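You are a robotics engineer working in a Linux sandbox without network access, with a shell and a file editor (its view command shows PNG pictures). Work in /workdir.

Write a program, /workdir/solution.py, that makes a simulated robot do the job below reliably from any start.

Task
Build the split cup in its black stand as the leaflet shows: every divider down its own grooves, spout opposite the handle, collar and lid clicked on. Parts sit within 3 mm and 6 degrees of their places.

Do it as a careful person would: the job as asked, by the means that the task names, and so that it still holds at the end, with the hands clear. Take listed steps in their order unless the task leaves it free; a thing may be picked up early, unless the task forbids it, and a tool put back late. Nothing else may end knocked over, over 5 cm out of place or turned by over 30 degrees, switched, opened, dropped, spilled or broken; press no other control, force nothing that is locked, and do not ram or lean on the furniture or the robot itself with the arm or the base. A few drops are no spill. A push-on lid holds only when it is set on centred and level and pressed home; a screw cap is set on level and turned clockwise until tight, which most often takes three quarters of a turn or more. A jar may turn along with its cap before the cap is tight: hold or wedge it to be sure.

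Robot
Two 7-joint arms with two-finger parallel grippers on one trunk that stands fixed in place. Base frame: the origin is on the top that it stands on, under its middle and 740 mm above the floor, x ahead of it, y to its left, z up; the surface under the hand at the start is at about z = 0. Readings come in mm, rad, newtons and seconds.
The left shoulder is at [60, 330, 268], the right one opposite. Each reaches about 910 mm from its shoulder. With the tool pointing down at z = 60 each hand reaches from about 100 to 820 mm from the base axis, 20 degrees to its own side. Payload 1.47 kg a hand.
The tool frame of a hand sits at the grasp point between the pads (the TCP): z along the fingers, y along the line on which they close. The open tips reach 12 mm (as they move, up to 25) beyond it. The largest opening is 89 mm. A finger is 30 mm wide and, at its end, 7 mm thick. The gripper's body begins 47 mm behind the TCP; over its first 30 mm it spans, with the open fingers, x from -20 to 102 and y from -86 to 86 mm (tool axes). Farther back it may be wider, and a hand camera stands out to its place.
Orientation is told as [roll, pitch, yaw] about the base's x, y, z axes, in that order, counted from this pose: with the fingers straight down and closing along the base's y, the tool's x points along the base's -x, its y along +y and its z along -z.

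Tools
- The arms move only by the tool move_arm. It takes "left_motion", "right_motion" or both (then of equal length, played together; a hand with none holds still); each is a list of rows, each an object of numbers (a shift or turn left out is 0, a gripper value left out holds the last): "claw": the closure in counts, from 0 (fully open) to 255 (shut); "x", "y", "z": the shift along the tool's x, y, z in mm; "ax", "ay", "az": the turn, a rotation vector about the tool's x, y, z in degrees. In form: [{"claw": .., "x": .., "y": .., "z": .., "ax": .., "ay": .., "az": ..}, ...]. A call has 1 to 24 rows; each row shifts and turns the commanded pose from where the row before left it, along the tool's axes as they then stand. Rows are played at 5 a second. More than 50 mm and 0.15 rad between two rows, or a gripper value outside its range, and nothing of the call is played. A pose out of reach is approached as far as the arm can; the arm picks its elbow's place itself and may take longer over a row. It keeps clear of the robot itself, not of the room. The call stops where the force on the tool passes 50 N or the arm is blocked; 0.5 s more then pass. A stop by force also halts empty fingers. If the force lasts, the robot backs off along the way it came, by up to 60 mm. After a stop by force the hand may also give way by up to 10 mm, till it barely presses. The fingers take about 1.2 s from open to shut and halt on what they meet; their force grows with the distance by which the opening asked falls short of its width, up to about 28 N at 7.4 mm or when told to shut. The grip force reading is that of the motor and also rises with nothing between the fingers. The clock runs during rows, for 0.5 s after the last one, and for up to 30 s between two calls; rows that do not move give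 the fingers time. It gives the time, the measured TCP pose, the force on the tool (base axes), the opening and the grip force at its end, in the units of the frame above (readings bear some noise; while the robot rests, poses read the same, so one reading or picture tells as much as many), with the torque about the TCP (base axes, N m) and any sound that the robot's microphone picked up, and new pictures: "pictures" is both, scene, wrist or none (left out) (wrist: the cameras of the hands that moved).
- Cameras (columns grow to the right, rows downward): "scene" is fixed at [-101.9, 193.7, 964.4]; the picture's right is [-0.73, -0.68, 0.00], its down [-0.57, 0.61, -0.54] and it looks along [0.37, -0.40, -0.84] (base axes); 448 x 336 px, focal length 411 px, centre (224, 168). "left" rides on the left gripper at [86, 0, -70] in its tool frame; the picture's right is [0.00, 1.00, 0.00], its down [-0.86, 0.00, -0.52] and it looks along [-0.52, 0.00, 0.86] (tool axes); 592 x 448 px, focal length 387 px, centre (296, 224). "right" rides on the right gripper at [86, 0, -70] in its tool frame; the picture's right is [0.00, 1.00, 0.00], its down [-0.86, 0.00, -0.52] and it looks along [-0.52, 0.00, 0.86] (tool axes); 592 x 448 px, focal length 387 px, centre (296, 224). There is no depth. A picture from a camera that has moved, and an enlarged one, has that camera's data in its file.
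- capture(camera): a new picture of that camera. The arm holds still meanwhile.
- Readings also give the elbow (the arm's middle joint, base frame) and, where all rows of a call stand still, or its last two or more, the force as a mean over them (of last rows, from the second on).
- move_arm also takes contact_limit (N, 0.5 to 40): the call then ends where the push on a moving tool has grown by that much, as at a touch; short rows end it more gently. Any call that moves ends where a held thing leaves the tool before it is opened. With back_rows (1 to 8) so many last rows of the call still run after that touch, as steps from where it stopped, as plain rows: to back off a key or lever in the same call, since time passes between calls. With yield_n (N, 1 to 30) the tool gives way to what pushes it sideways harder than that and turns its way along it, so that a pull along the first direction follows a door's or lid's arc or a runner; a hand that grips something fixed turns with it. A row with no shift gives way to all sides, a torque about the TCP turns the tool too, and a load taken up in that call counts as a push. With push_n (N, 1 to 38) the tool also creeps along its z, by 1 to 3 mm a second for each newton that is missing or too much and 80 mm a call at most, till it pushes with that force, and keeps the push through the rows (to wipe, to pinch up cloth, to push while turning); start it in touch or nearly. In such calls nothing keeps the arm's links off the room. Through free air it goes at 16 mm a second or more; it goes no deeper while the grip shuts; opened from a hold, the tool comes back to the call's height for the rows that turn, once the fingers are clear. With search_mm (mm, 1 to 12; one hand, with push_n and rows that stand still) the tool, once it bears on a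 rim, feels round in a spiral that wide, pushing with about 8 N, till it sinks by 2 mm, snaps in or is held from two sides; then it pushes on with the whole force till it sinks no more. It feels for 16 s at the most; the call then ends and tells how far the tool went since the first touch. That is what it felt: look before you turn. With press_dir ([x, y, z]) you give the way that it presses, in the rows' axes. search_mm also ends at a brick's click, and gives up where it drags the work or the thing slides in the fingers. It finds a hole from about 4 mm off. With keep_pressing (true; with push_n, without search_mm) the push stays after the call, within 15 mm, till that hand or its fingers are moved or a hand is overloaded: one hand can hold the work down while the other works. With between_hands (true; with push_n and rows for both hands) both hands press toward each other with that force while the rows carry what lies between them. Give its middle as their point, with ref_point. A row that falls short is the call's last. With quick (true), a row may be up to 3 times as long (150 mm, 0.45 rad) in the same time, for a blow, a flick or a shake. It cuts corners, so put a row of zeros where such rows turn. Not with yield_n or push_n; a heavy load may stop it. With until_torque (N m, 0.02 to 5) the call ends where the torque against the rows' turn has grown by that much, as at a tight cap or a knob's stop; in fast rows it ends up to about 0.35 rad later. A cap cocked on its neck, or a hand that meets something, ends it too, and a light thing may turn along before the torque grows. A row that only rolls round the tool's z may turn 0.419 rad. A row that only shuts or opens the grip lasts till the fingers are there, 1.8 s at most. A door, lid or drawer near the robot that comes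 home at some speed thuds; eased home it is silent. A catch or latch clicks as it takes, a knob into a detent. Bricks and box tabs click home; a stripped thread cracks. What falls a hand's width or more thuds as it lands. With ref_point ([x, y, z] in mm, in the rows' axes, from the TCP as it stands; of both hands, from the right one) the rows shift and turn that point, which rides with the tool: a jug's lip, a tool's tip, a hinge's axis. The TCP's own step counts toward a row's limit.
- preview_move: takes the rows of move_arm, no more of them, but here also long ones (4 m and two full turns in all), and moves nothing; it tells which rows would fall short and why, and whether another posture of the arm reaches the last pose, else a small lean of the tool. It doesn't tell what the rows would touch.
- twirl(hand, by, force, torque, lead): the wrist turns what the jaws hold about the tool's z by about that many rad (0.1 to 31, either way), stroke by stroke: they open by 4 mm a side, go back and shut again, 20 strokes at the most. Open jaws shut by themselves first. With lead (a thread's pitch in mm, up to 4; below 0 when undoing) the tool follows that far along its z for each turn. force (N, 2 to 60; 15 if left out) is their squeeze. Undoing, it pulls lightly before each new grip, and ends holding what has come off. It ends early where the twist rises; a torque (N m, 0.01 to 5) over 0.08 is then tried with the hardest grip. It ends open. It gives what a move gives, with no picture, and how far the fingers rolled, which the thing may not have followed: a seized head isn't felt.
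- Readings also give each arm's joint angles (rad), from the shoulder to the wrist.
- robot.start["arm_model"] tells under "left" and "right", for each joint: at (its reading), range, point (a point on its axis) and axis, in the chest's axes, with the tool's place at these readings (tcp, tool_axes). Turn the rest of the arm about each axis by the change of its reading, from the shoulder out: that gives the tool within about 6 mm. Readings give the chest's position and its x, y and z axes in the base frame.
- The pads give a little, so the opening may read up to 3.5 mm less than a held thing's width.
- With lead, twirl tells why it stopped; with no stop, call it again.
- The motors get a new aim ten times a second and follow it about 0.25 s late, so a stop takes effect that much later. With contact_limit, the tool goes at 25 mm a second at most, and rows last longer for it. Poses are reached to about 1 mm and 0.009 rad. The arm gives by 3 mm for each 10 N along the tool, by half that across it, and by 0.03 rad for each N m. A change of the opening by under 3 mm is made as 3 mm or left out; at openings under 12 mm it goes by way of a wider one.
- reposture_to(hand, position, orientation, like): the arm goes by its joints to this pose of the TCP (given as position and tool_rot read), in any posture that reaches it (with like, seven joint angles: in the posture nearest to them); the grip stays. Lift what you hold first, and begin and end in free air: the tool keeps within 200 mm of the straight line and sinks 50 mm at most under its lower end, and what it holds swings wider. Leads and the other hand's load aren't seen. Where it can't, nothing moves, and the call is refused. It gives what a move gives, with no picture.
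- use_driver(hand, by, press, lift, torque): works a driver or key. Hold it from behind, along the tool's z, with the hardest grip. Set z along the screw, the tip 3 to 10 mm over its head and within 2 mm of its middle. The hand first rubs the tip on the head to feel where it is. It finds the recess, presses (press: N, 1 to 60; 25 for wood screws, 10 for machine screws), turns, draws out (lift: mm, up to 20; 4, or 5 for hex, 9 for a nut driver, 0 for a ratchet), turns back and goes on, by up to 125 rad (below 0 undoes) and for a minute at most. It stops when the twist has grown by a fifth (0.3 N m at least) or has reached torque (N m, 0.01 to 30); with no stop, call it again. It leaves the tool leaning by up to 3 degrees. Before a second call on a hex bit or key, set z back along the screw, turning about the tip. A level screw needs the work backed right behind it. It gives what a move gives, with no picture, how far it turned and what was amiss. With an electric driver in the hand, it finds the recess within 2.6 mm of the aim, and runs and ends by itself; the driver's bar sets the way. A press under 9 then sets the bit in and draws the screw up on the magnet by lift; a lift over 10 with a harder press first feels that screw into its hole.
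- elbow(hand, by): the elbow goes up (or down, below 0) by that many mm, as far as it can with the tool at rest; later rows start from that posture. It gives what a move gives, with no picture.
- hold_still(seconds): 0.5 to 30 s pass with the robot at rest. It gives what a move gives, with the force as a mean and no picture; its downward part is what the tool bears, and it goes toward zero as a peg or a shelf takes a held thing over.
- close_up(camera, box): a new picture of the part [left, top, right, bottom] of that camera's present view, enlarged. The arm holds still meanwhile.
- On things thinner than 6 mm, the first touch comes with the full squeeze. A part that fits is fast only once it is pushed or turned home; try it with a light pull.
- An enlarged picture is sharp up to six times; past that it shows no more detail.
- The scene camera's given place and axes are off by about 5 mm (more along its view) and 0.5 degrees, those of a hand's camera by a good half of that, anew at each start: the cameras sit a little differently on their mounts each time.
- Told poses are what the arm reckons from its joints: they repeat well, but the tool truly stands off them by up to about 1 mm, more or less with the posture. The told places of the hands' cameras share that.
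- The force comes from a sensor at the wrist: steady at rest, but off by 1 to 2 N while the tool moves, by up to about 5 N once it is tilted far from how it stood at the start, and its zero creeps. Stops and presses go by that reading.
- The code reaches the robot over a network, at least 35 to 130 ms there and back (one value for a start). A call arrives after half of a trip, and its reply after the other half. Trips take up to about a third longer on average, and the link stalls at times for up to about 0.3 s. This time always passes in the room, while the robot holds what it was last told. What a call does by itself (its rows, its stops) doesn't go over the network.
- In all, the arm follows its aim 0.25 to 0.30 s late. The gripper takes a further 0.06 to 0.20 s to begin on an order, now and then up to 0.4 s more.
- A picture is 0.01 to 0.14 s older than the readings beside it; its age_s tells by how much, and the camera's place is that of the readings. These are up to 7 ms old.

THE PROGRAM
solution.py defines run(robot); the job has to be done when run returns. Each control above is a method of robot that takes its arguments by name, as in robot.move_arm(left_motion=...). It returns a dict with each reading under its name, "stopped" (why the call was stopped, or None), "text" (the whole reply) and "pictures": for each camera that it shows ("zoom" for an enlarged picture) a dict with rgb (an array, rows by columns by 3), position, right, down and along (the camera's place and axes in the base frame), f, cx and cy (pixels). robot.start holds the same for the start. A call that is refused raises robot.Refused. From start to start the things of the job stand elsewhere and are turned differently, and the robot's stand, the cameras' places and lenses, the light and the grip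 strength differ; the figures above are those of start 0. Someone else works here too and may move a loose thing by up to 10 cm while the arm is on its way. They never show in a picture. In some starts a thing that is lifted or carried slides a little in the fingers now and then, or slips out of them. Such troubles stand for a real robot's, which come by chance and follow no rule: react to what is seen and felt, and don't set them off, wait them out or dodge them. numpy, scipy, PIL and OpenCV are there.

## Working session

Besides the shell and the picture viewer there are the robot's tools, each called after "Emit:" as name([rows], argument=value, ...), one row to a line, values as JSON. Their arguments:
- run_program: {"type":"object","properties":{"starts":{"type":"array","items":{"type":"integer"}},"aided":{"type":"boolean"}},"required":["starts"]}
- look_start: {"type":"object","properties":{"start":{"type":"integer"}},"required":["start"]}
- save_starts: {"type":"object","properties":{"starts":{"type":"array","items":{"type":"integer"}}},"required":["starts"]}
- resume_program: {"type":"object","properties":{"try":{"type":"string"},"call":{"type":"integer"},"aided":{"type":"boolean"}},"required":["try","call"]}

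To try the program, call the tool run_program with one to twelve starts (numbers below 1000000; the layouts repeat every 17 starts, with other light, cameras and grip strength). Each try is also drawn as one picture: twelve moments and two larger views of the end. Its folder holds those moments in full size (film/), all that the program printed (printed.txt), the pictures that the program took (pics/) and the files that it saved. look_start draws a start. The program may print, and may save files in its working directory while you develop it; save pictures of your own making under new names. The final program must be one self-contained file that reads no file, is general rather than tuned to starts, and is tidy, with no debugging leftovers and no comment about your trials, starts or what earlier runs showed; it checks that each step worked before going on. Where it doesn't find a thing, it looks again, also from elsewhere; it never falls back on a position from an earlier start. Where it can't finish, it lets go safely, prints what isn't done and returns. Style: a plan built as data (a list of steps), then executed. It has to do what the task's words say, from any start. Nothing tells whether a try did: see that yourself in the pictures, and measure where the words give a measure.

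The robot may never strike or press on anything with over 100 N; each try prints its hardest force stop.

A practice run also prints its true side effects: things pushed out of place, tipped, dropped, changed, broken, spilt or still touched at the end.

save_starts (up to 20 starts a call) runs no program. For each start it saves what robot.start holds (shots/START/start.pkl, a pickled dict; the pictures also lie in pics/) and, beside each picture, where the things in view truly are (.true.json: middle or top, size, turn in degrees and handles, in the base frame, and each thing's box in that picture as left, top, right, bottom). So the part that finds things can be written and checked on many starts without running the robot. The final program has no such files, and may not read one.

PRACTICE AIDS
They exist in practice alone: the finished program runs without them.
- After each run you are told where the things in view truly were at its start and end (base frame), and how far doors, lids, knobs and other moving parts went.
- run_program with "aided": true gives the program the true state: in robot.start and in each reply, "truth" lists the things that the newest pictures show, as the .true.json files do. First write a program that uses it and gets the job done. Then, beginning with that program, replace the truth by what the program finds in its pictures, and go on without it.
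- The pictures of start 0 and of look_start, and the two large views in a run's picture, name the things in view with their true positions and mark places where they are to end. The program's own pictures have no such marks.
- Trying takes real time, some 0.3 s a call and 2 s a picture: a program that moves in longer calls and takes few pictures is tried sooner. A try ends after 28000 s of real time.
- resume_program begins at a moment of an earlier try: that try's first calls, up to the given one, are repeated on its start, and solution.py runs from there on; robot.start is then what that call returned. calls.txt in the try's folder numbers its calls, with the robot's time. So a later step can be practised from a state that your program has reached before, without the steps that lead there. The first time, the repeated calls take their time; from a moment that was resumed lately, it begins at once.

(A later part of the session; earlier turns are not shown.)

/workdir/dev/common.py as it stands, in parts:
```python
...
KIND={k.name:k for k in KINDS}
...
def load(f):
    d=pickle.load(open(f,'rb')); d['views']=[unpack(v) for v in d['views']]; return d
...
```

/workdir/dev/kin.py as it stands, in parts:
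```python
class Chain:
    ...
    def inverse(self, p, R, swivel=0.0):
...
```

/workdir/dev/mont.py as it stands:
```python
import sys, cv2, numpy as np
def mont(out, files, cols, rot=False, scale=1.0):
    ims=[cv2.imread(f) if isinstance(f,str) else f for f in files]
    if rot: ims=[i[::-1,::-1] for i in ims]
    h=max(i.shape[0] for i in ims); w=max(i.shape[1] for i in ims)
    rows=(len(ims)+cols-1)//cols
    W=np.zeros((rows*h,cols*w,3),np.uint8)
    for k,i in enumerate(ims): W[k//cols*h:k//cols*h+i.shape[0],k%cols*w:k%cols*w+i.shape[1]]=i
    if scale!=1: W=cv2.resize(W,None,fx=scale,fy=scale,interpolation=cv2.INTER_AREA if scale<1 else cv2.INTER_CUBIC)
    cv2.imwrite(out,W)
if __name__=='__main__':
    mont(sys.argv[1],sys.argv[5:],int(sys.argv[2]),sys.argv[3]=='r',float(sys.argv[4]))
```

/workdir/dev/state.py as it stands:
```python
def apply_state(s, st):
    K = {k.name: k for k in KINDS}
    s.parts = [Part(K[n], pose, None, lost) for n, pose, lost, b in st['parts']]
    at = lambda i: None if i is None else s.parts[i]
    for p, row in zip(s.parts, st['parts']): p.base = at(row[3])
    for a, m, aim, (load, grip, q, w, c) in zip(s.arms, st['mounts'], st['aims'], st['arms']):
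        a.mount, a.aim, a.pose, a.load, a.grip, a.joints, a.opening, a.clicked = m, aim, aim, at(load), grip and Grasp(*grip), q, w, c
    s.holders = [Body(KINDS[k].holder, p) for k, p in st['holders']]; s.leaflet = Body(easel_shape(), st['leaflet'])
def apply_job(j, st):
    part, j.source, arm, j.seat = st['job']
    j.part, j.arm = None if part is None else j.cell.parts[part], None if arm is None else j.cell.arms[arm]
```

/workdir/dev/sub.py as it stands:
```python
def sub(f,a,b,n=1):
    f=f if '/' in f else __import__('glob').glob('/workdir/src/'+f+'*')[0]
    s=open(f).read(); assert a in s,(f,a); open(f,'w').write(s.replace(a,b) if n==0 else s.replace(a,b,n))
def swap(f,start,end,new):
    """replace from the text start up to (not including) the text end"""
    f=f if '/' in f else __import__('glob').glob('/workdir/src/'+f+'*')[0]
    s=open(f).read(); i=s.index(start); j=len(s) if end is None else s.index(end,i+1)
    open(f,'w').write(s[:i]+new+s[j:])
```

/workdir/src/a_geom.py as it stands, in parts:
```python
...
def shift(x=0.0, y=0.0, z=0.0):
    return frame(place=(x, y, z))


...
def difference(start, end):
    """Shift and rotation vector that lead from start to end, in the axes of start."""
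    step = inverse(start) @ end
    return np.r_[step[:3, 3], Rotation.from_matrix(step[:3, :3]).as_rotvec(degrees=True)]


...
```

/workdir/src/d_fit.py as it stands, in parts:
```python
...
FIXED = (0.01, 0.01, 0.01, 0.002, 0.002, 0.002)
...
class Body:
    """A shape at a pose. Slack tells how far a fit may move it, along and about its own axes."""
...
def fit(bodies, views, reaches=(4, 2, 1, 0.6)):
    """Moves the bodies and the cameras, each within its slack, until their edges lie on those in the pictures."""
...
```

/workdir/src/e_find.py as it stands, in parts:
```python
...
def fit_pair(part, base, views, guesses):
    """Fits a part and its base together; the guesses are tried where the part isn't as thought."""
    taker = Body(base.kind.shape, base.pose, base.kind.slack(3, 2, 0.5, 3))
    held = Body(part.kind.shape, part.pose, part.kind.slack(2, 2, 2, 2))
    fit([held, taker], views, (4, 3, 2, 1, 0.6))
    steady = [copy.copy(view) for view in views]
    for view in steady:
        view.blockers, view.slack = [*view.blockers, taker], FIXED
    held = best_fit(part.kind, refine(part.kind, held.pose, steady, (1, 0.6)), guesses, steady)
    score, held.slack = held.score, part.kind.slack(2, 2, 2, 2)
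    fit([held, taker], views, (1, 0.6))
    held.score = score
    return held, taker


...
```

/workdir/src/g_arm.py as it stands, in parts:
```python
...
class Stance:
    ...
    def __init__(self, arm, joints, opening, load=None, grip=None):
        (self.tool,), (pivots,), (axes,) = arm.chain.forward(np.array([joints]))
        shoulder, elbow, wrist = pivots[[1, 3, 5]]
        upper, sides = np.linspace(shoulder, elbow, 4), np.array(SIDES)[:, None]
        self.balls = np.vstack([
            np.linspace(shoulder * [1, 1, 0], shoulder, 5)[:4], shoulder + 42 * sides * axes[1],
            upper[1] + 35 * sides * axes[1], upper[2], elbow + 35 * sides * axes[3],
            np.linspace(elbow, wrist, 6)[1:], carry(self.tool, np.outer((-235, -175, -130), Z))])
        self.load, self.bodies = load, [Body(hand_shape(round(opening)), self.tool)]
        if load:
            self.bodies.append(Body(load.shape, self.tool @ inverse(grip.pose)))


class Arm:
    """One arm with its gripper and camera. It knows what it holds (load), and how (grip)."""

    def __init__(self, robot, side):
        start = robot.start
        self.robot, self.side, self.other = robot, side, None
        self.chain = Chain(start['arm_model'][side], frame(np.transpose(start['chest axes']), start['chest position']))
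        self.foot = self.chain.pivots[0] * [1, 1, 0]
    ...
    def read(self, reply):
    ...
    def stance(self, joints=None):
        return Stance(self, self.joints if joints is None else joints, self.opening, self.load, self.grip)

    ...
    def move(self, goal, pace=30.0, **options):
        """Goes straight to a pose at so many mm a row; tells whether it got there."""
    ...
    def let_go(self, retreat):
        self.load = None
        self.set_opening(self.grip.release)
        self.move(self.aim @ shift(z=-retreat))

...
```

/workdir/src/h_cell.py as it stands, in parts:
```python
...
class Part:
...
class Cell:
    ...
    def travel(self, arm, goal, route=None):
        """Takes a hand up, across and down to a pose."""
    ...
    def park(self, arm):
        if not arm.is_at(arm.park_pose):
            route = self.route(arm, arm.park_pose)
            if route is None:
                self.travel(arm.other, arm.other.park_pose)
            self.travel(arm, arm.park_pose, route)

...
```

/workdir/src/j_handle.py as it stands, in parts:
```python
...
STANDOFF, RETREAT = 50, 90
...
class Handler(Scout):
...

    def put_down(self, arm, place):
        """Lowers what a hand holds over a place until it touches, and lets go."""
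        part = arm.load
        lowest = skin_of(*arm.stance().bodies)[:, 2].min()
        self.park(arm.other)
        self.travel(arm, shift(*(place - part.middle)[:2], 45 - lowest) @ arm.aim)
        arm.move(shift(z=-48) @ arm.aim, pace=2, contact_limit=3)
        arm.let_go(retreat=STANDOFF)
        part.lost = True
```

```bash
cd /workdir && cat src/a_geom.py src/c_parts.py; cat dev/pairs.py; cat dev/trace.py dev/debug.py
```

```text
"""Builds the split cup in its stand with two arms, guided by the hand cameras and the wrist forces.

Lengths are in mm, angles in degrees unless a name says otherwise, poses are 4 x 4 matrices in the base frame.
"""
import contextlib
import copy
import itertools
import math
from collections import Counter
from dataclasses import dataclass, field
from functools import cached_property, lru_cache

import cv2
import numpy as np
from numpy.linalg import inv as inverse
from scipy.spatial.distance import cdist
from scipy.spatial.transform import Rotation

X, Y, Z = np.eye(3)


# ---------------------------------------------------------------- poses

def frame(rotation=np.eye(3), place=(0, 0, 0)):
    pose = np.eye(4)
    pose[:3, :3], pose[:3, 3] = rotation, place
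    return pose


def shift(x=0.0, y=0.0, z=0.0):
    return frame(place=(x, y, z))


def turn(axis, degrees):
    return frame(cv2.Rodrigues(np.asarray(axis, float) * math.radians(degrees))[0])


def carry(pose, points):
    return np.asarray(points, float) @ pose[:3, :3].T + pose[:3, 3]


def offset(step):
    """The pose made of a shift and a rotation vector."""
    return frame(cv2.Rodrigues(np.radians(step[3:]))[0], step[:3])


def difference(start, end):
    """Shift and rotation vector that lead from start to end, in the axes of start."""
    step = inverse(start) @ end
    return np.r_[step[:3, 3], Rotation.from_matrix(step[:3, :3]).as_rotvec(degrees=True)]


def norm(vectors):
    return np.linalg.norm(vectors, axis=-1)


def unit(vectors):
    vectors = np.asarray(vectors, float)
    return vectors / (norm(vectors)[..., None] + 1e-12)


def dot(a, b):
    return np.sum(a * b, axis=-1)


def spoke(degrees):
    return turn(Z, degrees)[:3, 0]


def heading(vector):
    return math.degrees(math.atan2(vector[1], vector[0]))


def angle_between(a, b):
    return math.degrees(math.acos(np.clip(unit(a) @ unit(b), -1, 1)))


def lean(a, b):
    """The shortest turn that takes direction a to direction b."""
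    return turn(unit(np.cross(a, b)), angle_between(a, b))


# ---------------------------------------------------------------- the parts
# A part's origin is under its middle and its axes are those of the built cup: x points to the handle.

SIDES = (-1, 1)
BOARD = 9
GROOVE_PITCH = 12.5
RIB_TIPS = (39.75, 35.7, 26.7)
LEAFLET_SLOPE = unit([0.5, 0, 0.866])


def stand_shape():
    profile = [(68, 0), (70, 2), (70, 10), (68, 12), (56, 12), (56, 22), (51.75, 22), (49.5, 12), (0, 12)]
    return Shape(4).lathe(profile).tube(0, 70, 2, 10).tube(51.75, 56, 12, 22)


def cup_shape(ribs=True):
    shape = Shape(2.5 if ribs else 4)
    shape.lathe([(48, 0), (49, 1), (49, 79), (48, 80), (46, 80), (46, 4), (0, 4)])
    shape.tube(46, 49, 0, 79).tube(0, 49, 0, 4)
    for (k, tip), side, end, face in itertools.product(enumerate(RIB_TIPS), SIDES, SIDES, SIDES):
        groove = side * (k + 0.5) * GROOVE_PITCH
        wall = math.sqrt(46.3 ** 2 - (abs(groove + 3 * face) - 1.25) ** 2)
        if ribs:
            section = [(1.75, 4), (4.25, 4), (4.25, 79), (3.35, 79), (1.75, 75)]
            shape.prism(0, (end * tip, end * wall), [(groove + face * y, z) for y, z in section])
        else:
            corner = np.array([end * tip, groove + 4.25 * face, 79])
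            shape.line(corner, corner + X * end * (wall - tip), Z, Y * face, 0)
            shape.line(corner, corner - Z * 75, -X * end, Y * face, 0)
    shape.box((47, 50.1), (-10.5, 10.5), (15, 64))
    for side in SIDES:
        shape.box((50.1, 57.1), (side * 7.5, side * 10.5), (15, 64), 0.4)
        shape.box((54.1, 57.1), (side * 3.5, side * 7.5), (15, 64), 0.4)
    return shape.prism(1, (-52, -47.5), [(-7.5, 60), (7.5, 60), (7.5, 74.2), (4.1, 78.7), (-4.1, 78.7), (-7.5, 74.2)])


def divider_shape(half):
    corners = [(2 - half, 0), (half - 2, 0), (half, 3), (half, 75), (-half, 75), (-half, 3)]
    return Shape(2).prism(1, (-1.55, 1.55), corners)


def handle_shape():
    shape = Shape(2).box((-23, -20.15), (-7, 7), (0, 50), 0.4).box((-20.15, -14), (-3, 3), (0, 50), 0.4)
    for xs, zs in (((-15.6, 23.15), (0, 7)), ((-15.6, 23.15), (41, 50)), ((13.1, 23.15), (0, 50))):
        shape.box(xs, (-7, 7), zs, 3.2)
    return shape


def collar_shape():
    shape = Shape().lathe([(50, 0), (52.35, 0), (52.35, 1)]).lathe([(47, 10), (45, 10), (45, 7)])
    shape.lathe([(52.35, 0), (52.35, 27.9), (51.4, 29), (47, 29), (47, 0)], reach=158)
    shape.tube(47, 52.35, 0, 27.9).tube(45, 52.35, 7, 10).box((-88, -49), (-19, 19), (7, 9.5), 0.4)
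    for side in SIDES:
        shape.box((-88, -47), (side * 16.05, side * 18.95), (9.5, 28.95), 0.4)
        for xs in ((-77.6, -75.1), (-71.1, -68.6)):
            shape.box(xs, (side * 12.5, side * 16.5), (9, 27), 0.4)
    return shape


def comb_shape():
    shape = Shape(1.5).box((-1.5, 1.5), (-15.4, 15.4), (11, 34), 0.4)
    for y in np.linspace(-15.4, 12.2, 6):
        shape.box((-1.5, 1.5), (y, y + 3.2), (0, 12), 0.4)
    return shape


def lid_shape():
    shape = Shape(3).lathe([(0, 0), (45.7, 0), (46.7, 1.5), (46.7, 6), (52.4, 6), (52.4, 9.4), (0, 9.4)])
    shape.lathe([(8, 22.5), (10.8, 22.5), (10.8, 31.9), (0, 31.9)])
    return shape.tube(0, 46.7, 1.5, 6).tube(0, 52.4, 6, 9.4).tube(0, 10.8, 22.5, 31.9)


def leaflet_shape():
    """The lowest row of panels; the origin is under the middle of the sheet's foot, x points to its back."""
    shape = Shape(8)
    up, front = LEAFLET_SLOPE, np.cross(LEAFLET_SLOPE, Y)
    for y in (-210, -203, -68, 68, 203, 210):
        shape.line(Y * y, Y * y + up * 110, front, -front + 0.1 * Y, 0)
    for height in (0, 8, 94):
        shape.line(up * height - Y * 210, up * height + Y * 210, front, -front + 0.1 * up, 0)
    return shape


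def tip_reach(opening):
    """How far the fingertips stand beyond the TCP; they swing on 55 mm links."""
    return math.sqrt(55 ** 2 - (opening / 2 - 9) ** 2) - 30.5


def finger_shape(opening):
    shape = Shape(1.5)
    layers = ((0.15, 1.3, 14.7, -0.2, 2.7), (1.3, 6.15, 17.3, -0.8, 3.3), (6.15, 13.3, 9, -8, 5.5))
    for side, (inner, outer, half, end, corner) in itertools.product(SIDES, layers):
        end += tip_reach(opening)
        rim = [(half, end - 48), (half, end - 0.83 * corner),
               (half - 0.29 * corner, end - 0.29 * corner), (half - 0.83 * corner, end)]
        shape.prism(1, side * (opening / 2 + np.array([inner, outer])), rim + [(-x, z) for x, z in rim[::-1]])
    shape.edges = shape.edges[shape.edges[:, 2] > tip_reach(opening) - 38]
    return shape


@lru_cache
def hand_shape(opening, camera=True):
    """Fingers, links, housing and camera in the tool frame."""
    shape, tip, half = Shape(8), tip_reach(opening), opening / 2
    fingers = finger_shape(opening)
    shape.edges, shape.blocks = fingers.edges, fingers.blocks
    for side in SIDES:
        links = [(half, tip - 42), (half + 18, tip - 42), (46 + 0.9 * half, -47), (46 + 0.9 * half, -80), (0, -80)]
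        shape.prism(0, (-17, 17), [(side * y, z) for y, z in links])
    shape.prism(1, (-52, 52), [(-20, -47), (20, -47), (38, -100), (38, -150), (-38, -150), (-38, -100)])
    if camera:
        shape.prism(1, (-24, 24), [(60, -68), (92, -47), (104, -47), (118, -80), (70, -150), (30, -150)])
    return shape


def holder_shape(xs, ys, height):
    """The wooden cheeks between which a plate stands."""
    return Shape(6).box((-xs, xs), (-ys, ys), (0, height))


def easel_shape():
    return Shape(12).prism(1, (-215, 215), [(-5, 0), (148, 270), (200, 270), (200, 0)])


def room_shape():
    """The table's top, and the window behind it with its sill."""
    shape, across = Shape(5000), (-2000, 2000)
    return shape.box(across, across, (-500, 0)).box((740, 2000), across, (0, 2000)).box((680, 800), across, (100, 150))


@dataclass(eq=False)
class Kind:
    """What the program knows about one sort of part."""
    name: str
    colour: str
    shape: Shape
    rests: list                                     # the turns in which it usually lies
    period: float                                   # it looks the same after this turn about z; 0 if round
    lookalikes: list = field(default_factory=list)  # poses in which it looks nearly the same
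    count: int = 1
    sketch: Shape = None                            # a lighter shape for searching
    holder: Shape = None                            # what it stands in when it is upright on the table

    def __post_init__(self):
        self.sketch = self.sketch or self.shape
        points = self.shape.edges[:, :3]
        self.middle = (points.min(axis=0) + points.max(axis=0)) / 2
        self.radius = norm(points - self.middle).max()
        self.stowed = copy.copy(self.shape)
        if self.holder:
            self.stowed.blocks = np.vstack([self.shape.blocks, self.holder.blocks])

    def slack(self, level, height, tilt, yaw):
        return level, level, height, tilt, tilt, yaw if self.period else 0.01

    def in_holder(self, pose):
        return self.holder is not None and pose[2, 2] > 0.95 and pose[2, 3] < 25


UPRIGHT = [np.eye(4)]
HALF_TURN = turn(Z, 180)
STAND = Kind('stand', 'black', stand_shape(), UPRIGHT, 0)
CUP = Kind('cup', 'white', cup_shape(), UPRIGHT, 360, [turn(Z, yaw) for yaw in (-7, 7, -16, 16, 180)],
           sketch=cup_shape(False))
PINK, YELLOW, ORANGE = DIVIDERS = [
    Kind(f'{colour} divider', colour, divider_shape(half), UPRIGHT + [turn(X, 90)], 180, count=2,
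         holder=holder_shape(24, 9, 19))
    for colour, half in (('pink', 44.55), ('yellow', 40.55), ('orange', 31.55))]
HANDLE = Kind('handle', 'black', handle_shape(), UPRIGHT + [turn(X, 90)], 360, [shift(z=50) @ turn(X, 180)])
COLLAR = Kind('collar', 'teal', collar_shape(), UPRIGHT, 360)
COMB = Kind('comb', 'purple', comb_shape(), UPRIGHT + [turn(Y, 90)], 180, holder=holder_shape(9, 17, 13))
LID = Kind('lid', 'white', lid_shape(), UPRIGHT, 0)
LEAFLET = Kind('leaflet', 'white', leaflet_shape(), UPRIGHT, 360)
KINDS = [STAND, CUP, *DIVIDERS, COLLAR, LID, COMB, HANDLE]


"""usage: pairs.py RUNPREFIX -> unusual fits and numbers of probes"""
import sys,re,glob,numpy as np
np.set_printoptions(precision=1,suppress=True)
for f in sorted(glob.glob(f'/workdir/runs/{sys.argv[1]}*/log.txt')):
    step=-1; probes={}; pushes={}; out=[]
    for l in open(f):
        if 'STEP' in l: step=int(l.split()[5])
        if "'pace': 1.5" in l: probes[step]=probes.get(step,0)+1
        if ' push ' in l: pushes[step]=re.search(r"push_n': (\d+)",l).group(1)
        v=[np.array(x.split(),float) for x in re.findall(r'\[([-\d. ]+)\]',l)]
        if '] pair' in l and (np.abs(v[0]).max()>2.5 or np.abs(v[2]).max()>2.5 or min(v[1].min(),v[3].min())<.6): out.append(f'   s{step} {l.split()[4][:16]} {v[0]} {(v[1]*100).round()} {v[2]} {(v[3]*100).round()}')
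        if '] sight' in l and (np.abs(v[0]).max()>3.5 or v[1].min()<.72): out.append(f'   s{step} {l.split()[-1][:18]} {v[0]} {(v[1]*100).round()}')
    print(f.split('/')[-2],'probes',{k:v for k,v in probes.items() if v>1},'push',pushes); print('\n'.join(out)) if out else 0
def _rec(b, view, kind, place, fallen):
    log('recognise', kind.name, place.round(0), '->', P(b.pose), 'score', round(b.score, 2), round(b.evidence), dump('rec_' + kind.name, [view], kind=kind.name, place=place, pose=b.pose, fallen=fallen))
wrap(None, 'recognise', _rec)
wrap(None, 'find_leaflet', lambda p, views: log('leaflet', p is not None and P(p), dump('wide', views)))
wrap(None, 'camera_mount', lambda o, pics, guess, w: log('mount', difference(guess, o[0]), round(o[1], 2)))
wrap(Job, 'choose_grasp', lambda o, s: log('GRASP', s.part.kind.name, o[0].side, GRASPS[s.part.kind].index(o[1]), 'width', o[1].width, 'cost', o[1].cost, P(s.part.pose @ o[1].pose)))
_ho = Handler.hand_over
def _h(s, giver, grasp, meeting):
    log('HANDOVER', giver.side, GRASPS[giver.load.kind].index(grasp), P(meeting @ giver.grip.pose), P(meeting @ grasp.pose)); _ho(s, giver, grasp, meeting)
Handler.hand_over = _h
_disc = Scout.discover
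def _dc(s, kind, views, fallen=False):
    if _LAST.get('job'): log('search', kind.name, dump('search', views))
    return _disc(s, kind, views, fallen)
Scout.discover = _dc
_pol = polish
def polish(kind, body, views):
    b = _pol(kind, body, views); _LAST['polish'] = b; return b
_bf = best_fit
def best_fit(kind, body, guesses, views):
    t = time.time(); b = _bf(kind, body, guesses, views); _LAST['polish'] = b
    if time.time() - t > .01: log('  best_fit', round(body.score, 2), '->', round(b.score, 2), difference(body.pose, b.pose), round(time.time() - t, 1))
    return b
_sight = Handler.sight
def _s(s, arm, part, views):
    before = part.pose
    try: _sight(s, arm, part, views)
    finally:
        b = _LAST['polish']
        log('sight', part.kind.name, difference(before, b.pose), np.round(b.scores, 2), dump('sight_' + part.kind.name, views, kind=part.kind.name, before=before, pose=b.pose))
Handler.sight = _s
_fp = fit_pair
def fit_pair(part, base, views, guesses):
    before, cams = [part.pose, base.pose], [v.pose for v in views]
    bodies = _fp(part, base, views, guesses)
    name = dump('pair_' + part.kind.name, views, kinds=[part.kind.name, base.kind.name], before=before, cams=cams, poses=[b.pose for b in bodies], normal=_LAST['job'].holder and _LAST['job'].arm.pose[:3, 1])
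    log('pair', name, 'part', difference(before[0], bodies[0].pose), np.round(bodies[0].scores + [bodies[0].score], 2), 'base', difference(before[1], bodies[1].pose), np.round(bodies[1].scores, 2), 'rel', difference(bodies[1].pose, bodies[0].pose))
    return bodies
_play = Arm.play
def _p(s, rows, **k):
    ok = _play(s, rows, **k)
    if 'push_n' in k: log('  push', k, s.pose[:3, 3], s.force, s.clicked)
    return ok
Arm.play = _p
_att = Job.attempt
def _a(j):
    s, n = j.cell, PLAN.index(j.step); j.count = getattr(j, 'count', -1) + 1; _LAST['job'] = j
    if j.count > globals().get('MAX_TRIES', 6) or time.time() - _T0 > 2400: j.ATTEMPTS = 0; raise RuntimeError('dev cap')
    log('=========== STEP', n, j.step.kind.name, 'attempt', j.count)
    ix = lambda p: p and s.parts.index(p)
    state = dict(parts=[(p.kind.name, p.pose, p.lost, ix(p.base)) for p in s.parts], mounts=[a.mount for a in s.arms], aims=[a.aim for a in s.arms],
                 arms=[(ix(a.load), a.grip and (a.grip.pose, a.grip.width), a.joints, a.opening, a.clicked) for a in s.arms], job=(ix(j.part), j.source, j.arm and s.arms.index(j.arm), j.seat),
                 leaflet=s.leaflet.pose, holders=[([k.holder for k in KINDS].index(h.shape), h.pose) for h in s.holders], start=s.arms[0].robot.start, call=_CALLS[0], step=n)
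    pickle.dump(state, open(f'state{n:02d}' + (f'_{j.count}' if j.count else '') + '.pkl', 'wb'))
    try: return _att(j)
    except Exception as e:
        log('TROUBLE', repr(e)[:200], '<-', ' '.join(f.name for f in traceback.extract_tb(e.__traceback__)[2:] if f.name not in ('new', 'call') and f.name[0] != '_'))
        r = s.arms[0].robot.capture(camera='scene')
        log('   truth', *((*(round(v) for v in t['centre']), round(t['yaw']), t['tilt']) for t in r.get('truth') or [] if 'yaw' in t and j.step.kind.name.split()[-1] in t['name'].split()[-1]
            and (j.step.kind not in DIVIDERS or abs(t['size'][0] - 2 * j.step.kind.shape.edges[:, 0].max()) < 2)))
        raise
Job.attempt = _a
_run = run
def run(robot):
    try: _run(Spy(robot)); log('END')
    except Exception:
        log(traceback.format_exc()); print(traceback.format_exc()[-60:])


# ================================================================ development only
import pickle, time, traceback, os
np.set_printoptions(precision=2, suppress=True, linewidth=220)
_LOG = open('log.txt', 'w'); _T0 = time.time(); _N = [0]; _LAST = {}; _CALLS = [0]
def log(*a): print(f'[{_CALLS[0]} {_LAST.get("time_s", 0):.0f}s {time.time() - _T0:.0f}r]', *a, file=_LOG, flush=True)
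def P(pose): return f'{pose[:3, 3].round(1)} yaw {heading(pose[:3, 0]):.1f} z{pose[:3, 2]}'
class Spy:
    def __init__(s, robot): s._r = robot; s.start = robot.start; s.Refused = robot.Refused
    def __getattr__(s, name):
        def call(**kw):
            _CALLS[0] += 1
            try: r = getattr(s._r, name)(**kw)
            except s.Refused as e:
                log('REFUSED', name, str(kw)[:300], e); raise
            _LAST.update({k: v for k, v in r.items() if k != 'pictures'})
            extra = {k: v for k, v in r.items() if k not in s.start and k not in ('truth',) and 'mean force' not in k and 'allow a turn' not in k and 'stopped in' not in k}
            if r['stopped'] or (extra and name != 'close_up' and name != 'capture'): log('   ', name, 'stopped:', str(r['stopped'])[:75], str(extra)[:400])
            return r
        return call
def wrap(owner, name, after):
    old = getattr(owner, name) if owner else globals()[name]
    def new(*a, **k):
        out = old(*a, **k); after(out, *a, **k); return out
    setattr(owner, name, new) if owner else globals().__setitem__(name, new)
def shape_name(shape):
    for k in KINDS:
        if shape is k.shape: return (k.name, 'shape')
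        if shape is k.sketch: return (k.name, 'sketch')
    return ('hand', getattr(shape, 'opening', 89))
_hs = hand_shape
def hand_shape(o, c=True):
    s = _hs(o, c); s.opening = (o, c); return s
def pack(view):
    return dict(rgb=view.rgb.astype(np.uint8), f=view.focal, cx=view.centre[0] + .5, cy=view.centre[1] + .5, pose=view.pose, slack=view.slack,
                blockers=[(shape_name(b.shape), b.pose) for b in view.blockers])
def dump(tag, views, **more):
    _N[0] += 1
    name = f'd{_N[0]:03d}_{tag.replace(" ", "_")}.pkl'
    pickle.dump(dict(more, views=[pack(v) for v in views], truth=_LAST.get('truth'), call=_CALLS[0]), open(name, 'wb'))
    return name
wrap(Arm, 'move', lambda ok, s, goal, *a, **k: log(' ', s.side, 'move', goal[:3, 3].round(1), 'err', (s.pose - s.aim)[:3, 3], difference(s.aim, s.pose)[3:], 'f', s.force, 'w', s.opening, k or ''))
wrap(Arm, 'jump', lambda ok, s, q: log(' ', s.side, 'jump', P(s.aim), 'err', (s.pose - s.aim)[:3, 3], 'dq', np.abs(q - s.joints).max().round(2), 'w', s.opening))
wrap(Arm, 'set_opening', lambda ok, s, o: log(' ', s.side, 'opening', o, '->', s.opening, 'f', s.force))
```

```bash
cd /workdir && cat dev/sub.py; cat dev/resume.py; cat dev/build.sh; cat dev/tr.sh; cat dev/brief.sh; cat dev/common.py | head -80; ls runs | tail -15
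```

```text
def sub(f,a,b,n=1):
    f=f if '/' in f else __import__('glob').glob('/workdir/src/'+f+'*')[0]
    s=open(f).read(); assert a in s,(f,a); open(f,'w').write(s.replace(a,b) if n==0 else s.replace(a,b,n))
def swap(f,start,end,new):
    """replace from the text start up to (not including) the text end"""
    f=f if '/' in f else __import__('glob').glob('/workdir/src/'+f+'*')[0]
    s=open(f).read(); i=s.index(start); j=len(s) if end is None else s.index(end,i+1)
    open(f,'w').write(s[:i]+new+s[j:])
"""usage: resume.py RUN STEP[_ATTEMPT] [more dev files] -> builds solution.py that goes on from that step; prints the call number"""
import sys,pickle,base64,zlib,subprocess,glob
run=f'/workdir/runs/{sys.argv[1]}'; n,_,k=sys.argv[2].partition('_')
st=pickle.load(open(f'{run}/state{int(n):02d}{_}{k}.pkl','rb'))
st['start']=dict(st['start']); st['start']['pictures']={k:dict(v,rgb=v['rgb']*0) for k,v in st['start']['pictures'].items()}
blob=base64.b64encode(zlib.compress(pickle.dumps(st))).decode()
open('/tmp/res.py','w').write(f'''
import base64, zlib
_ST = pickle.loads(zlib.decompress(base64.b64decode("{blob}")))
_spy = Spy.__init__
def _si(s, robot): _spy(s, robot); s.start = _ST['start']; _CALLS[0] = _ST['call']
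Spy.__init__ = _si
def _survey(s):
    apply_state(s, _ST)
    r = s.arms[0].robot.hold_still(seconds=0.5)
    for a in s.arms: a.read(r)
Handler.survey = _survey
_run2 = Job.run
def _r(j):
    if PLAN.index(j.step) == _ST['step']: apply_job(j, _ST)
    if _ST['step'] <= PLAN.index(j.step) <= globals().get('LAST_STEP', 99): _run2(j)
Job.run = _r
''')
subprocess.run(['/workdir/dev/build.sh','dev/debug.py','dev/trace.py','dev/state.py','/tmp/res.py']+sys.argv[3:])
print(run.split('/')[-1],'call',st['call'])
#!/bin/sh
# usage: build.sh [extra dev files]; with none, the final program
cd /workdir
python3 - "$@" <<'P'
import glob,sys
parts=[open(f).read().strip('\n') for f in sorted(glob.glob('src/*.py'))+sys.argv[1:]]
open('solution.py','w').write('\n\n\n'.join(parts)+'\n')
P
python3 -c "import ast;ast.parse(open('/workdir/solution.py').read())" && wc -l solution.py
#!/bin/sh
# usage: tr.sh RUNNUMBER [width] [lines] -> troubles of all the runs of that number
for f in /workdir/runs/$1*/log.txt; do [ -f "$f" ] || continue; echo "## $(basename $(dirname $f)) $(tail -1 $f | cut -c1-24)"; awk '/STEP/{s=$6} /TROUBLE|REFUSED|heard.: .(thud|crack)/{print "s" s, $0}' $f | sed "s/'orientation.*\]}//; s/\([0-9]\)\.[0-9]\{3,\}/\1/g; s/TROUBLE Trouble//; s/ [0-9]*s [0-9]*r\]/]/" | cut -c1-${2:-170} | head -${3:-6}; done 2>&1 | head -100
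#!/bin/sh
# usage: brief.sh RUNDIRNAME [from-pattern] [lines] -> the log without plain moves
sed -n "/${2:-STEP}/,\$p" /workdir/runs/$1/log.txt | grep -v " jump \| move .*w [0-9.]* $\|contact_limit': 8\|opening 88" | sed 's/ [0-9]*s [0-9]*r\]/]/; s/err.*\] f \[/f [/; s/  */ /g; s/_[a-z_]*\.pkl//; s/the force on the tool.*//' | cut -c1-200 | head -${3:-40}
import os
os.environ['OMP_NUM_THREADS']=os.environ['OPENBLAS_NUM_THREADS']='1'
import pickle,glob,sys,json,time
for f in sorted(glob.glob('/workdir/src/*.py')): exec(compile(open(f).read(),f,'exec'))
sys.path.insert(0,'/workdir/dev')
from mont import mont
np.set_printoptions(precision=2,suppress=True,linewidth=200)
R='/workdir/runs/'
def tool(read,side): return frame(Rotation.from_euler('xyz',read[side+'_tool_rot']).as_matrix()@np.diag([-1.,1,-1]),read[side+'_position'])
def draw(view,bodies,up=1):
    im=cv2.resize(view.rgb[:,:,::-1].astype(np.uint8),None,fx=up,fy=up,interpolation=cv2.INTER_CUBIC)
    for b in bodies:
        t=Trace(b,view,bodies,.6)
        if len(t.points):
            g,tr=t.match(.3); ok=(tr>.05)&(np.abs(g)<max(.35*t.scale,.9))
            for p,o in zip((t.pixels+.5)*up-.5,ok): cv2.circle(im,tuple(int(round(v*16)) for v in p),16,(0,200,0) if o else (0,0,255),-1,cv2.LINE_AA,4)
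    return im
KIND={k.name:k for k in KINDS}
def unpack(d):
    bl=[Body(hand_shape(*n[1]) if n[0]=='hand' and n[1]!=89 else easel_shape() if n[0]=='hand' else getattr(KIND[n[0]],n[1]),p) for n,p in d['blockers']]
    return View(d,d['pose'],bl,d['slack'])
def load(f):
    d=pickle.load(open(f,'rb')); d['views']=[unpack(v) for v in d['views']]; return d
class Fake:
    """kinematic stand-in for the robot"""
    class Refused(Exception): pass
    def __init__(s,n): s.start=pickle.load(open(f'/workdir/shots/{n}/start.pkl','rb'))
exec(open('/workdir/dev/state.py').read())
def restore(run,step):
    n,_,k=str(step).partition('_'); st=pickle.load(open(f'{R}{run}/state{int(n):02d}{_}{k}.pkl','rb'))
    f=Fake(0); f.start=st['start']; s=Handler(f)
    st.setdefault('arms',[(None,None,a.chain.solve(aim)[0][0],88,False) for a,aim in zip(s.arms,st['aims'])]); st.setdefault('job',(None,)*4)
    apply_state(s,st); j=Job(s,PLAN[st['step']]); apply_job(j,st)
    j.base=next(p for p in s.parts if p.kind is j.step.base); j.part=j.part or next((p for p in s.parts if p.kind is j.step.kind and not p.base),None)
    return j
def P(pose): return f'{pose[:3, 3].round(1)} yaw {heading(pose[:3, 0]):.1f} z{pose[:3, 2]}'
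def why(cell,stance,other,skip=()):
    radii, foot = Stance.RADII, Stance.FOOT
    links, lr = stance.balls[foot:], radii[foot:]; sk=skin_of(*stance.bodies)
    g=dict(arms=(cdist(other.balls, links) - radii[:, None] - lr - ARM_MARGIN).min(), mast=(cdist(MAST, links) - MAST_RADIUS - lr).min(),
      hand_other=(cdist(sk,other.balls)-radii).min(), hand_mast=(cdist(sk,MAST)-MAST_RADIUS).min(), hand_own=(cdist(sk,stance.balls[:foot])-radii[:foot]).min())
    for n,t in [('room',cell.room),('leaflet',cell.leaflet),('ohand',other.bodies[0])]+[('holder%d'%i,h) for i,h in enumerate(cell.holders)]+[(p.kind.name,p) for p in cell.parts if not p.lost and p is not stance.load]:
        if t not in skip: g[n]=min([(gaps_to(t,links)-lr).min()]+[gap_between(b,t) for b in stance.bodies])
    k=min(g,key=g.get); return round(float(g[k]),1),k
def why_route(cell,arm,goal):
    stance=arm.stance(); other=arm.other.stance(); print('now',why(cell,stance,other),arm.joints)
    (final,),(ok,)=arm.chain.solve(goal); print('goal',ok,why(cell,arm.stance(final),other))
    print('exits',[len(list(cell.exits(arm,*e))) for e in ((arm.aim,arm.joints),(goal,final))]); t=time.time(); r=cell.route(arm,goal)
    print(r and (P(r[0]),len(r[1]),arm.chain.forward(np.array(r[1]))[0][-1,:3,3]),round(time.time()-t,1))
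017_start2
017_start3
017_start5
017_start7
017_start8
017_start9
018_start0
018_start11
018_start12
018_start2
018_start3
018_start7
018_start8
018_start9
019_start2
```

```bash
cd /workdir && python3 - <<'E'
exec(open('dev/sub.py').read())
swap('e_','def fit_pair(','    steady = [copy',
'''def joint_fit(things, views, as_thought):
    """Fits a part, its base and the cameras. If the things are taken to be as thought, the cameras move first."""
    views = [copy.copy(view) for view in views]
    slacks = things[0].kind.slack(2, 2, 2, 2), things[1].kind.slack(3, 2, 0.5, 3)
    bodies = [Body(thing.kind.shape, thing.pose, FIXED if as_thought else slack) for thing, slack in zip(things, slacks)]
    fit(bodies, views, (4, 3, 2, 1))
    for body, slack in zip(bodies, slacks):
        body.slack = slack
    fit(bodies, views, (1, 1, 0.6))
    return bodies, views


def fit_pair(part, base, views, guesses):
    """Fits a part and its base together; the guesses are tried where the part isn't as thought."""
    fits = [joint_fit((part, base), views, as_thought) for as_thought in (True, False)]
    (held, taker), views[:] = max(fits, key=lambda fitted: sum(body.evidence for body in fitted[0]))
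''')
E
cat > /tmp/t.py <<'E'
exec(open('/workdir/dev/common.py').read())
for f in sorted(glob.glob(R+'019_start2/*pair*'))[:8]+sorted(glob.glob(R+'018_start3/*pair*'))[-14:]:
    d=load(f); views=d['views']
    for v,c in zip(views,d['cams']): v.pose=c
    ps=[Part(KIND[k],p) for k,p in zip(d['kinds'],d['before'])]
    t=time.time(); o=[joint_fit(ps,views,a)[0] for a in (True,False)]
    print(f.split('/')[-1][:22],*[(np.round([b.score for b in bs],2),round(sum(b.evidence for b in bs)),difference(bs[1].pose,bs[0].pose).round(1)) for bs in o],round(time.time()-t,1))
E
python3 /tmp/t.py | sed 's/array//g'
```

```text
d005_pair_handle.pkl (([0.82, 0.88]), 445, ([73.8, -0.8, 84.6, -0.6, -0.2, -0. ])) (([0.81, 0.89]), 447, ([73.9, -0.9, 84.7, -0.7, -0.2,  0. ])) 0.7
d006_pair_handle.pkl (([0.82, 0.82]), 349, ([73.4,  0.9, 65.2,  0.2, -0. ,  0.4])) (([0.79, 0.71]), 257, ([74.1, -2. , 66.7,  0.3,  0.2, -0.9])) 0.7
d007_pair_handle.pkl (([0.81, 0.78]), 311, ([73.2,  2. , 65.4, -0. , -0.1,  1.5])) (([0.8 , 0.62]), 177, ([73.3, -2.3, 65.6,  0.1, -0.2, -2. ])) 0.7
d008_pair_handle.pkl (([0.84, 0.63]), 202, ([73.6, -1.6, 67. , -0.1, -0.1, -0.7])) (([0.84, 0.63]), 200, ([74.5, -1.8, 68.5, -0. , -0.9, -0.2])) 0.6
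d009_pair_handle.pkl (([0.84, 0.61]), 187, ([74.2,  0.5, 66.7, -0.1, -0.3,  0.5])) (([0.84, 0.57]), 146, ([74.7, -1.9, 67.1, -0.2, -0.4, -0.8])) 0.6
d010_pair_handle.pkl (([0.81, 0.61]), 166, ([73.9,  1.2, 66.7, -0. ,  0. ,  0.8])) (([0.86, 0.53]), 111, ([74.3, -2.3, 66.9,  0.1,  0.1, -1.3])) 0.6
d011_pair_handle.pkl (([0.85, 0.55]), 134, ([74. ,  0.4, 67.2,  0. ,  0. ,  0.4])) (([0.83, 0.61]), 180, ([73.4,  3.3, 66. ,  0.7,  0.2,  1.2])) 0.6
d012_pair_handle.pkl (([0.83, 0.61]), 168, ([73.7, -1.1, 66.3,  0.1,  0.1, -0.7])) (([0.83, 0.6 ]), 173, ([73.5, -1.3, 66.2, -0.5,  0. , -1. ])) 0.6
d052_pair_handle.pkl (([0.94, 0.85]), 490, ([73.5,  0.4, 81.9, -0.5,  0.4, -0.2])) (([0.94, 0.85]), 487, ([73.5,  0.4, 82. , -0.4,  0.4, -0.2])) 0.7
d053_pair_handle.pkl (([0.92, 0.87]), 472, ([73.5, -0. , 66. ,  0.2, -0.2,  0.2])) (([0.91, 0.87]), 462, ([73.6,  0. , 66.1,  0.2, -0.4,  0.4])) 0.7
d054_pair_handle.pkl (([0.93, 0.89]), 492, ([72.9, -0.4, 17.5, -0.3,  0.9,  0. ])) (([0.9 , 0.89]), 492, ([72.9, -0.5, 17.2, -0.2,  1.1, -0. ])) 0.7
d057_pair_collar.pkl (([0.9 , 0.89]), 786, ([ -0.3,   0.8, 100.1,   0.1,   0.2,   0.3])) (([0.89, 0.89]), 784, ([ -0.3,   0.8, 100.1,   0.1,   0.2,   0.3])) 0.9
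d058_pair_collar.pkl (([0.85, 0.83]), 544, ([ 0.2,  0.2, 81.8,  0.1, -0.3, -0.1])) (([0.8, 0.8]), 427, ([ 0.3, -0. , 79.5,  0.5,  0.1, -0.1])) 0.8
d059_pair_collar.pkl (([0.89, 0.84]), 668, ([ 0.2,  0.3, 74.2, -0. , -0.1, -0.4])) (([0.9 , 0.84]), 678, ([ 0.3,  0.3, 74.2,  0. , -0.1, -0.4])) 0.8
d060_pair_collar.pkl (([0.9 , 0.79]), 799, ([-0. ,  0. , 73. , -0. , -0.2, -0.4])) (([0.9, 0.8]), 802, ([-0. ,  0. , 73. , -0. , -0.2, -0.4])) 0.9
d063_pair_comb.pkl (([0.97, 0.89]), 484, ([-73.2,  -0.2,  49. ,  -0.7,  -0.7, 179.5])) (([0.96, 0.9 ]), 490, ([-73.2,  -0.1,  49. ,  -0.9,  -0.6, 179.4])) 0.6
d064_pair_comb.pkl (([0.94, 0.87]), 442, ([-72.7,   0.1,  31.2,  -0.2,  -0.3, 179.7])) (([0.94, 0.87]), 444, ([-72.7,   0.1,  31.2,  -0.1,  -0.4, 179.7])) 0.5
d065_pair_comb.pkl (([0.93, 0.87]), 387, ([ -73.6,    0.2,   10. ,   -2.1,   -0.3, -179.8])) (([0.93, 0.87]), 388, ([ -73.7,    0.2,   10. ,   -2.2,   -0.4, -179.8])) 0.5
d068_pair_lid.pkl (([0.83, 0.93]), 543, ([ 0.5, -0.5, 49.5,  0.4, -0.1, 90.6])) (([0.81, 0.93]), 534, ([ 0.6, -0.5, 49.5,  0.4, -0.1, 90.6])) 0.6
d069_pair_lid.pkl (([0.87, 0.91]), 518, ([ 0.2, -0.3, 30.7, -0.1,  0.1, 90.6])) (([0.88, 0.91]), 526, ([ 0.2, -0.3, 30.7, -0.1,  0.1, 90.6])) 0.6
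d070_pair_lid.pkl (([0.85, 0.92]), 493, ([ 0.4, -0. , 23.6,  0.4, -0.1, 90.7])) (([0.85, 0.92]), 499, ([ 0.4, -0. , 23.7,  0.4, -0.1, 90.7])) 0.5
d071_pair_lid.pkl (([0.87, 0.84]), 521, ([ 0.1, -0.3, 22.5,  0.2, -0.2, 90.6])) (([0.87, 0.83]), 517, ([ 0.1, -0.2, 22.5,  0.3, -0.3, 90.6])) 0.5
```

```bash
cd /workdir && python3 - <<'E'
exec(open('dev/sub.py').read())
swap('j_','    def put_down(',None,
'''    def put_down(self, arm, place=None):
        """Lowers what a hand holds, over a place if one is given, until it touches, and lets go."""
        part = arm.load
        if place is not None:
            self.park(arm.other)
            self.travel(arm, shift(*(place - part.middle)[:2], 45 - arm.stance().lowest) @ arm.aim)
        arm.move(shift(z=-3 - arm.stance().lowest) @ arm.aim, pace=2, contact_limit=3)
        arm.let_go(retreat=STANDOFF)
        part.lost = True
''')
sub('g_','''            self.bodies.append(Body(load.shape, self.tool @ inverse(grip.pose)))
''','''            self.bodies.append(Body(load.shape, self.tool @ inverse(grip.pose)))

    @cached_property
    def skin(self):
        return np.vstack([body.skin for body in self.bodies])

    @property
    def lowest(self):
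        return self.skin[:, 2].min()
''')
E
grep -n "skin" src/*.py; cat src/b_shape.py | sed -n 1,131p
```

```text
src/b_shape.py:75:    def skin(self):
src/g_arm.py:77:    def skin(self):
src/g_arm.py:78:        return np.vstack([body.skin for body in self.bodies])
src/g_arm.py:82:        return self.skin[:, 2].min()
src/h_cell.py:32:def skin_of(*bodies):
src/h_cell.py:33:    return np.vstack([carry(body.pose, body.shape.skin) for body in bodies])
src/h_cell.py:37:    gap = gaps_to(second, skin_of(first)).min()
src/h_cell.py:38:    return gap if gap > 40 else min(gap, gaps_to(first, skin_of(second)).min())
src/h_cell.py:78:                cdist(skin_of(*stance.bodies), fixed) - np.r_[radii, [MAST_RADIUS] * len(MAST), radii[:foot]]]
src/h_cell.py:95:        lift = Z * max(0, FLIGHT_HEIGHT - skin_of(*stance.bodies)[:, 2].min())
# ---------------------------------------------------------------- shapes

class Shape:
    """A rigid thing as sampled edges, to be found in pictures, and as solids, which hide what lies behind."""

    def __init__(self, spacing=2.5):
        self.spacing = spacing
        self.edges = np.zeros((0, 13))      # place, direction, normals of both faces, rounding
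        self.barrels = np.zeros((0, 2))     # radius and height of points on round walls
        self.blocks = np.zeros((0, 10, 4))   # convex solids as planes
        self.tubes = []

    def add_edges(self, places, *rest):
        columns = [places] + [np.broadcast_to(r, (len(places), np.shape(r)[-1])) for r in rest]
        self.edges = np.vstack([self.edges, np.hstack(columns)])

    def shares(self, length):
        count = int(length / self.spacing + 1.013)
        return (np.arange(count)[:, None] + 0.5) / count

    def line(self, a, b, face, other, rounding):
        inward = (face + other) / (1 + face @ other) * rounding
        along = unit(b - a)
        a, b = a + along * rounding, b - along * rounding
        self.add_edges(a + self.shares(norm(b - a)) * (b - a) - inward, along, face, other, [rounding])

    def prism(self, axis, span, corners, rounding=0.0):
        """A convex outline, given in the two other axes in their order, drawn out along one axis."""
        way = np.eye(3)[axis]
        flat = np.insert(np.array(corners, float), axis, 0, axis=1)
        following = np.roll(flat, -1, axis=0)
        sides = unit(np.cross(following - flat, way))
        sides *= np.sign(dot(sides, flat - flat.mean(axis=0)))[:, None]
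        low, high = sorted(span)
        for a, b, side, before in zip(flat, following, sides, np.roll(sides, 1, axis=0)):
            self.line(a + way * low, b + way * low, side, -way, rounding)
            self.line(a + way * high, b + way * high, side, way, rounding)
            self.line(a + way * low, a + way * high, side, before, rounding)
        planes = np.vstack([np.c_[sides, dot(sides, flat)], np.r_[way, high], np.r_[-way, -low]])
        planes[:, 3] -= 0.3 * rounding
        self.blocks = np.vstack([self.blocks, np.resize(planes, (1, 10, 4))])
        return self

    def box(self, xs, ys, zs, rounding=0.0):
        return self.prism(2, zs, [(xs[0], ys[0]), (xs[1], ys[0]), (xs[1], ys[1]), (xs[0], ys[1])], rounding)

    def lathe(self, profile, reach=180.0):
        """Circles at the corners of a (radius, height) path that has the material on its left."""
        profile = np.array(profile, float)
        faces = unit(np.diff(profile, axis=0))[:, ::-1] * [1, -1]
        for (radius, height), face, other in zip(profile[1:], faces, faces[1:]):
            angles = np.radians(reach) * (2 * self.shares(2 * math.radians(reach) * radius) - 1)
            out = np.cos(angles) * X + np.sin(angles) * Y
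            self.add_edges(out * radius + Z * height, np.cross(Z, out),
                           out * face[0] + Z * face[1], out * other[0] + Z * other[1], [0.0])
        return self

    def tube(self, inner, outer, low, high):
        self.tubes.append((inner, outer, low, high))
        heights = low + self.shares(high - low) * (high - low)
        self.barrels = np.vstack([self.barrels, np.c_[np.full(len(heights), outer), heights]])
        return self

    def join(self, other, pose):
        """Takes in another shape; if that has round walls, they must share this one's axis."""
        rotation, place = pose[:3, :3], pose[:3, 3]
        places, *ways, rounding = np.split(other.edges, [3, 6, 9, 12], axis=1)
        self.add_edges(carry(pose, places), *(way @ rotation.T for way in ways), rounding)
        normals = other.blocks[..., :3] @ rotation.T
        self.blocks = np.vstack([self.blocks, np.dstack([normals, other.blocks[..., 3] + normals @ place])])
        for inner, outer, low, high in other.tubes:
            self.tube(inner, outer, low + place[2], high + place[2])

    @cached_property
    def skin(self):
        """Points a few mm apart on all edges and rims."""
        around = np.array([spoke(angle) for angle in range(0, 360, 8)])
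        rims = [around * outer + Z * height for _, outer, *heights in self.tubes for height in heights]
        points = np.vstack([self.edges[:, :3] + self.edges[:, 3:6] * self.edges[:, 12:], *rims])
        return points[np.unique(np.floor(points / 5), axis=0, return_index=True)[1]]

    def gaps(self, points):
        """How far at least each point is from the solids; negative inside."""
        heights = self.blocks[..., :3] @ points.T - self.blocks[..., 3:]
        gaps = heights.max(axis=1).min(axis=0, initial=np.inf)
        radius, height = norm(points[:, :2]), points[:, 2]
        for inner, outer, low, high in self.tubes:
            gaps = np.minimum(gaps, np.max([inner - radius, radius - outer, low - height, height - high], axis=0))
        return gaps

    def outline(self, eye):
        """Points, directions and outward normals of the edges that face the eye, and which are contours."""
        place, along, face, other = np.split(self.edges[:, :12], 4, axis=1)
        rounding = self.edges[:, 12]
        sight = unit(eye - place)
        first, second = dot(face, sight), dot(other, sight)
        contour = first * second < 0
        crease = (np.minimum(first, second) > 0.12) & (rounding < 0.8)
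        outward = unit(face + other)
        across = unit(np.cross(along, sight))
        outward[contour] = (across * np.sign(dot(across, outward))[:, None])[contour]
        found = [np.c_[place + outward * rounding[:, None], along, outward, contour][contour | crease]]
        radius, height = self.barrels[self.barrels[:, 0] < 0.95 * norm(eye[:2])].T
        for side in (-1, 1):
            angles = math.atan2(eye[1], eye[0]) + side * np.arccos(radius / norm(eye[:2]))
            out = np.c_[np.cos(angles), np.sin(angles), 0 * angles]
            found.append(np.c_[out[:, :2] * radius[:, None], height, 0 * out + Z, out, np.ones(len(out))])
        found = np.vstack(found)
        return found[:, :3], found[:, 3:6], found[:, 6:9], found[:, 9] > 0

    def hides(self, points, eye):
        """Which of the points have this shape between them and the eye."""
        rays = eye - points
        hidden = np.zeros(len(points), bool)
        with np.errstate(divide='ignore', invalid='ignore'):
            for planes in self.blocks:
                rate = planes[:, :3] @ rays.T + 1e-12
                meet = (planes[:, 3:] - planes[:, :3] @ points.T) / rate
                enter = np.where(rate < 0, meet, 0).max(axis=0, initial=0)
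                hidden |= enter < np.where(rate > 0, meet, 1).min(axis=0, initial=1)
            a, b = dot(rays[:, :2], rays[:, :2]) + 1e-12, dot(points[:, :2], rays[:, :2])
            c = dot(points[:, :2], points[:, :2])
            for inner, outer, low, high in self.tubes:
                levels = (np.array([[low], [high]]) - points[:, 2]) / (rays[:, 2] + 1e-12)
                wide, narrow = (np.sqrt(b * b - a * (c - r * r)) for r in (outer, inner))
                enter = np.maximum(np.maximum(levels.min(axis=0), (-b - wide) / a), 0)
                leave = np.minimum(np.minimum(levels.max(axis=0), (-b + wide) / a), 1)
                hidden |= (enter < leave) & ~((enter >= (-b - narrow) / a) & (leave <= (-b + narrow) / a))
        return hidden
```

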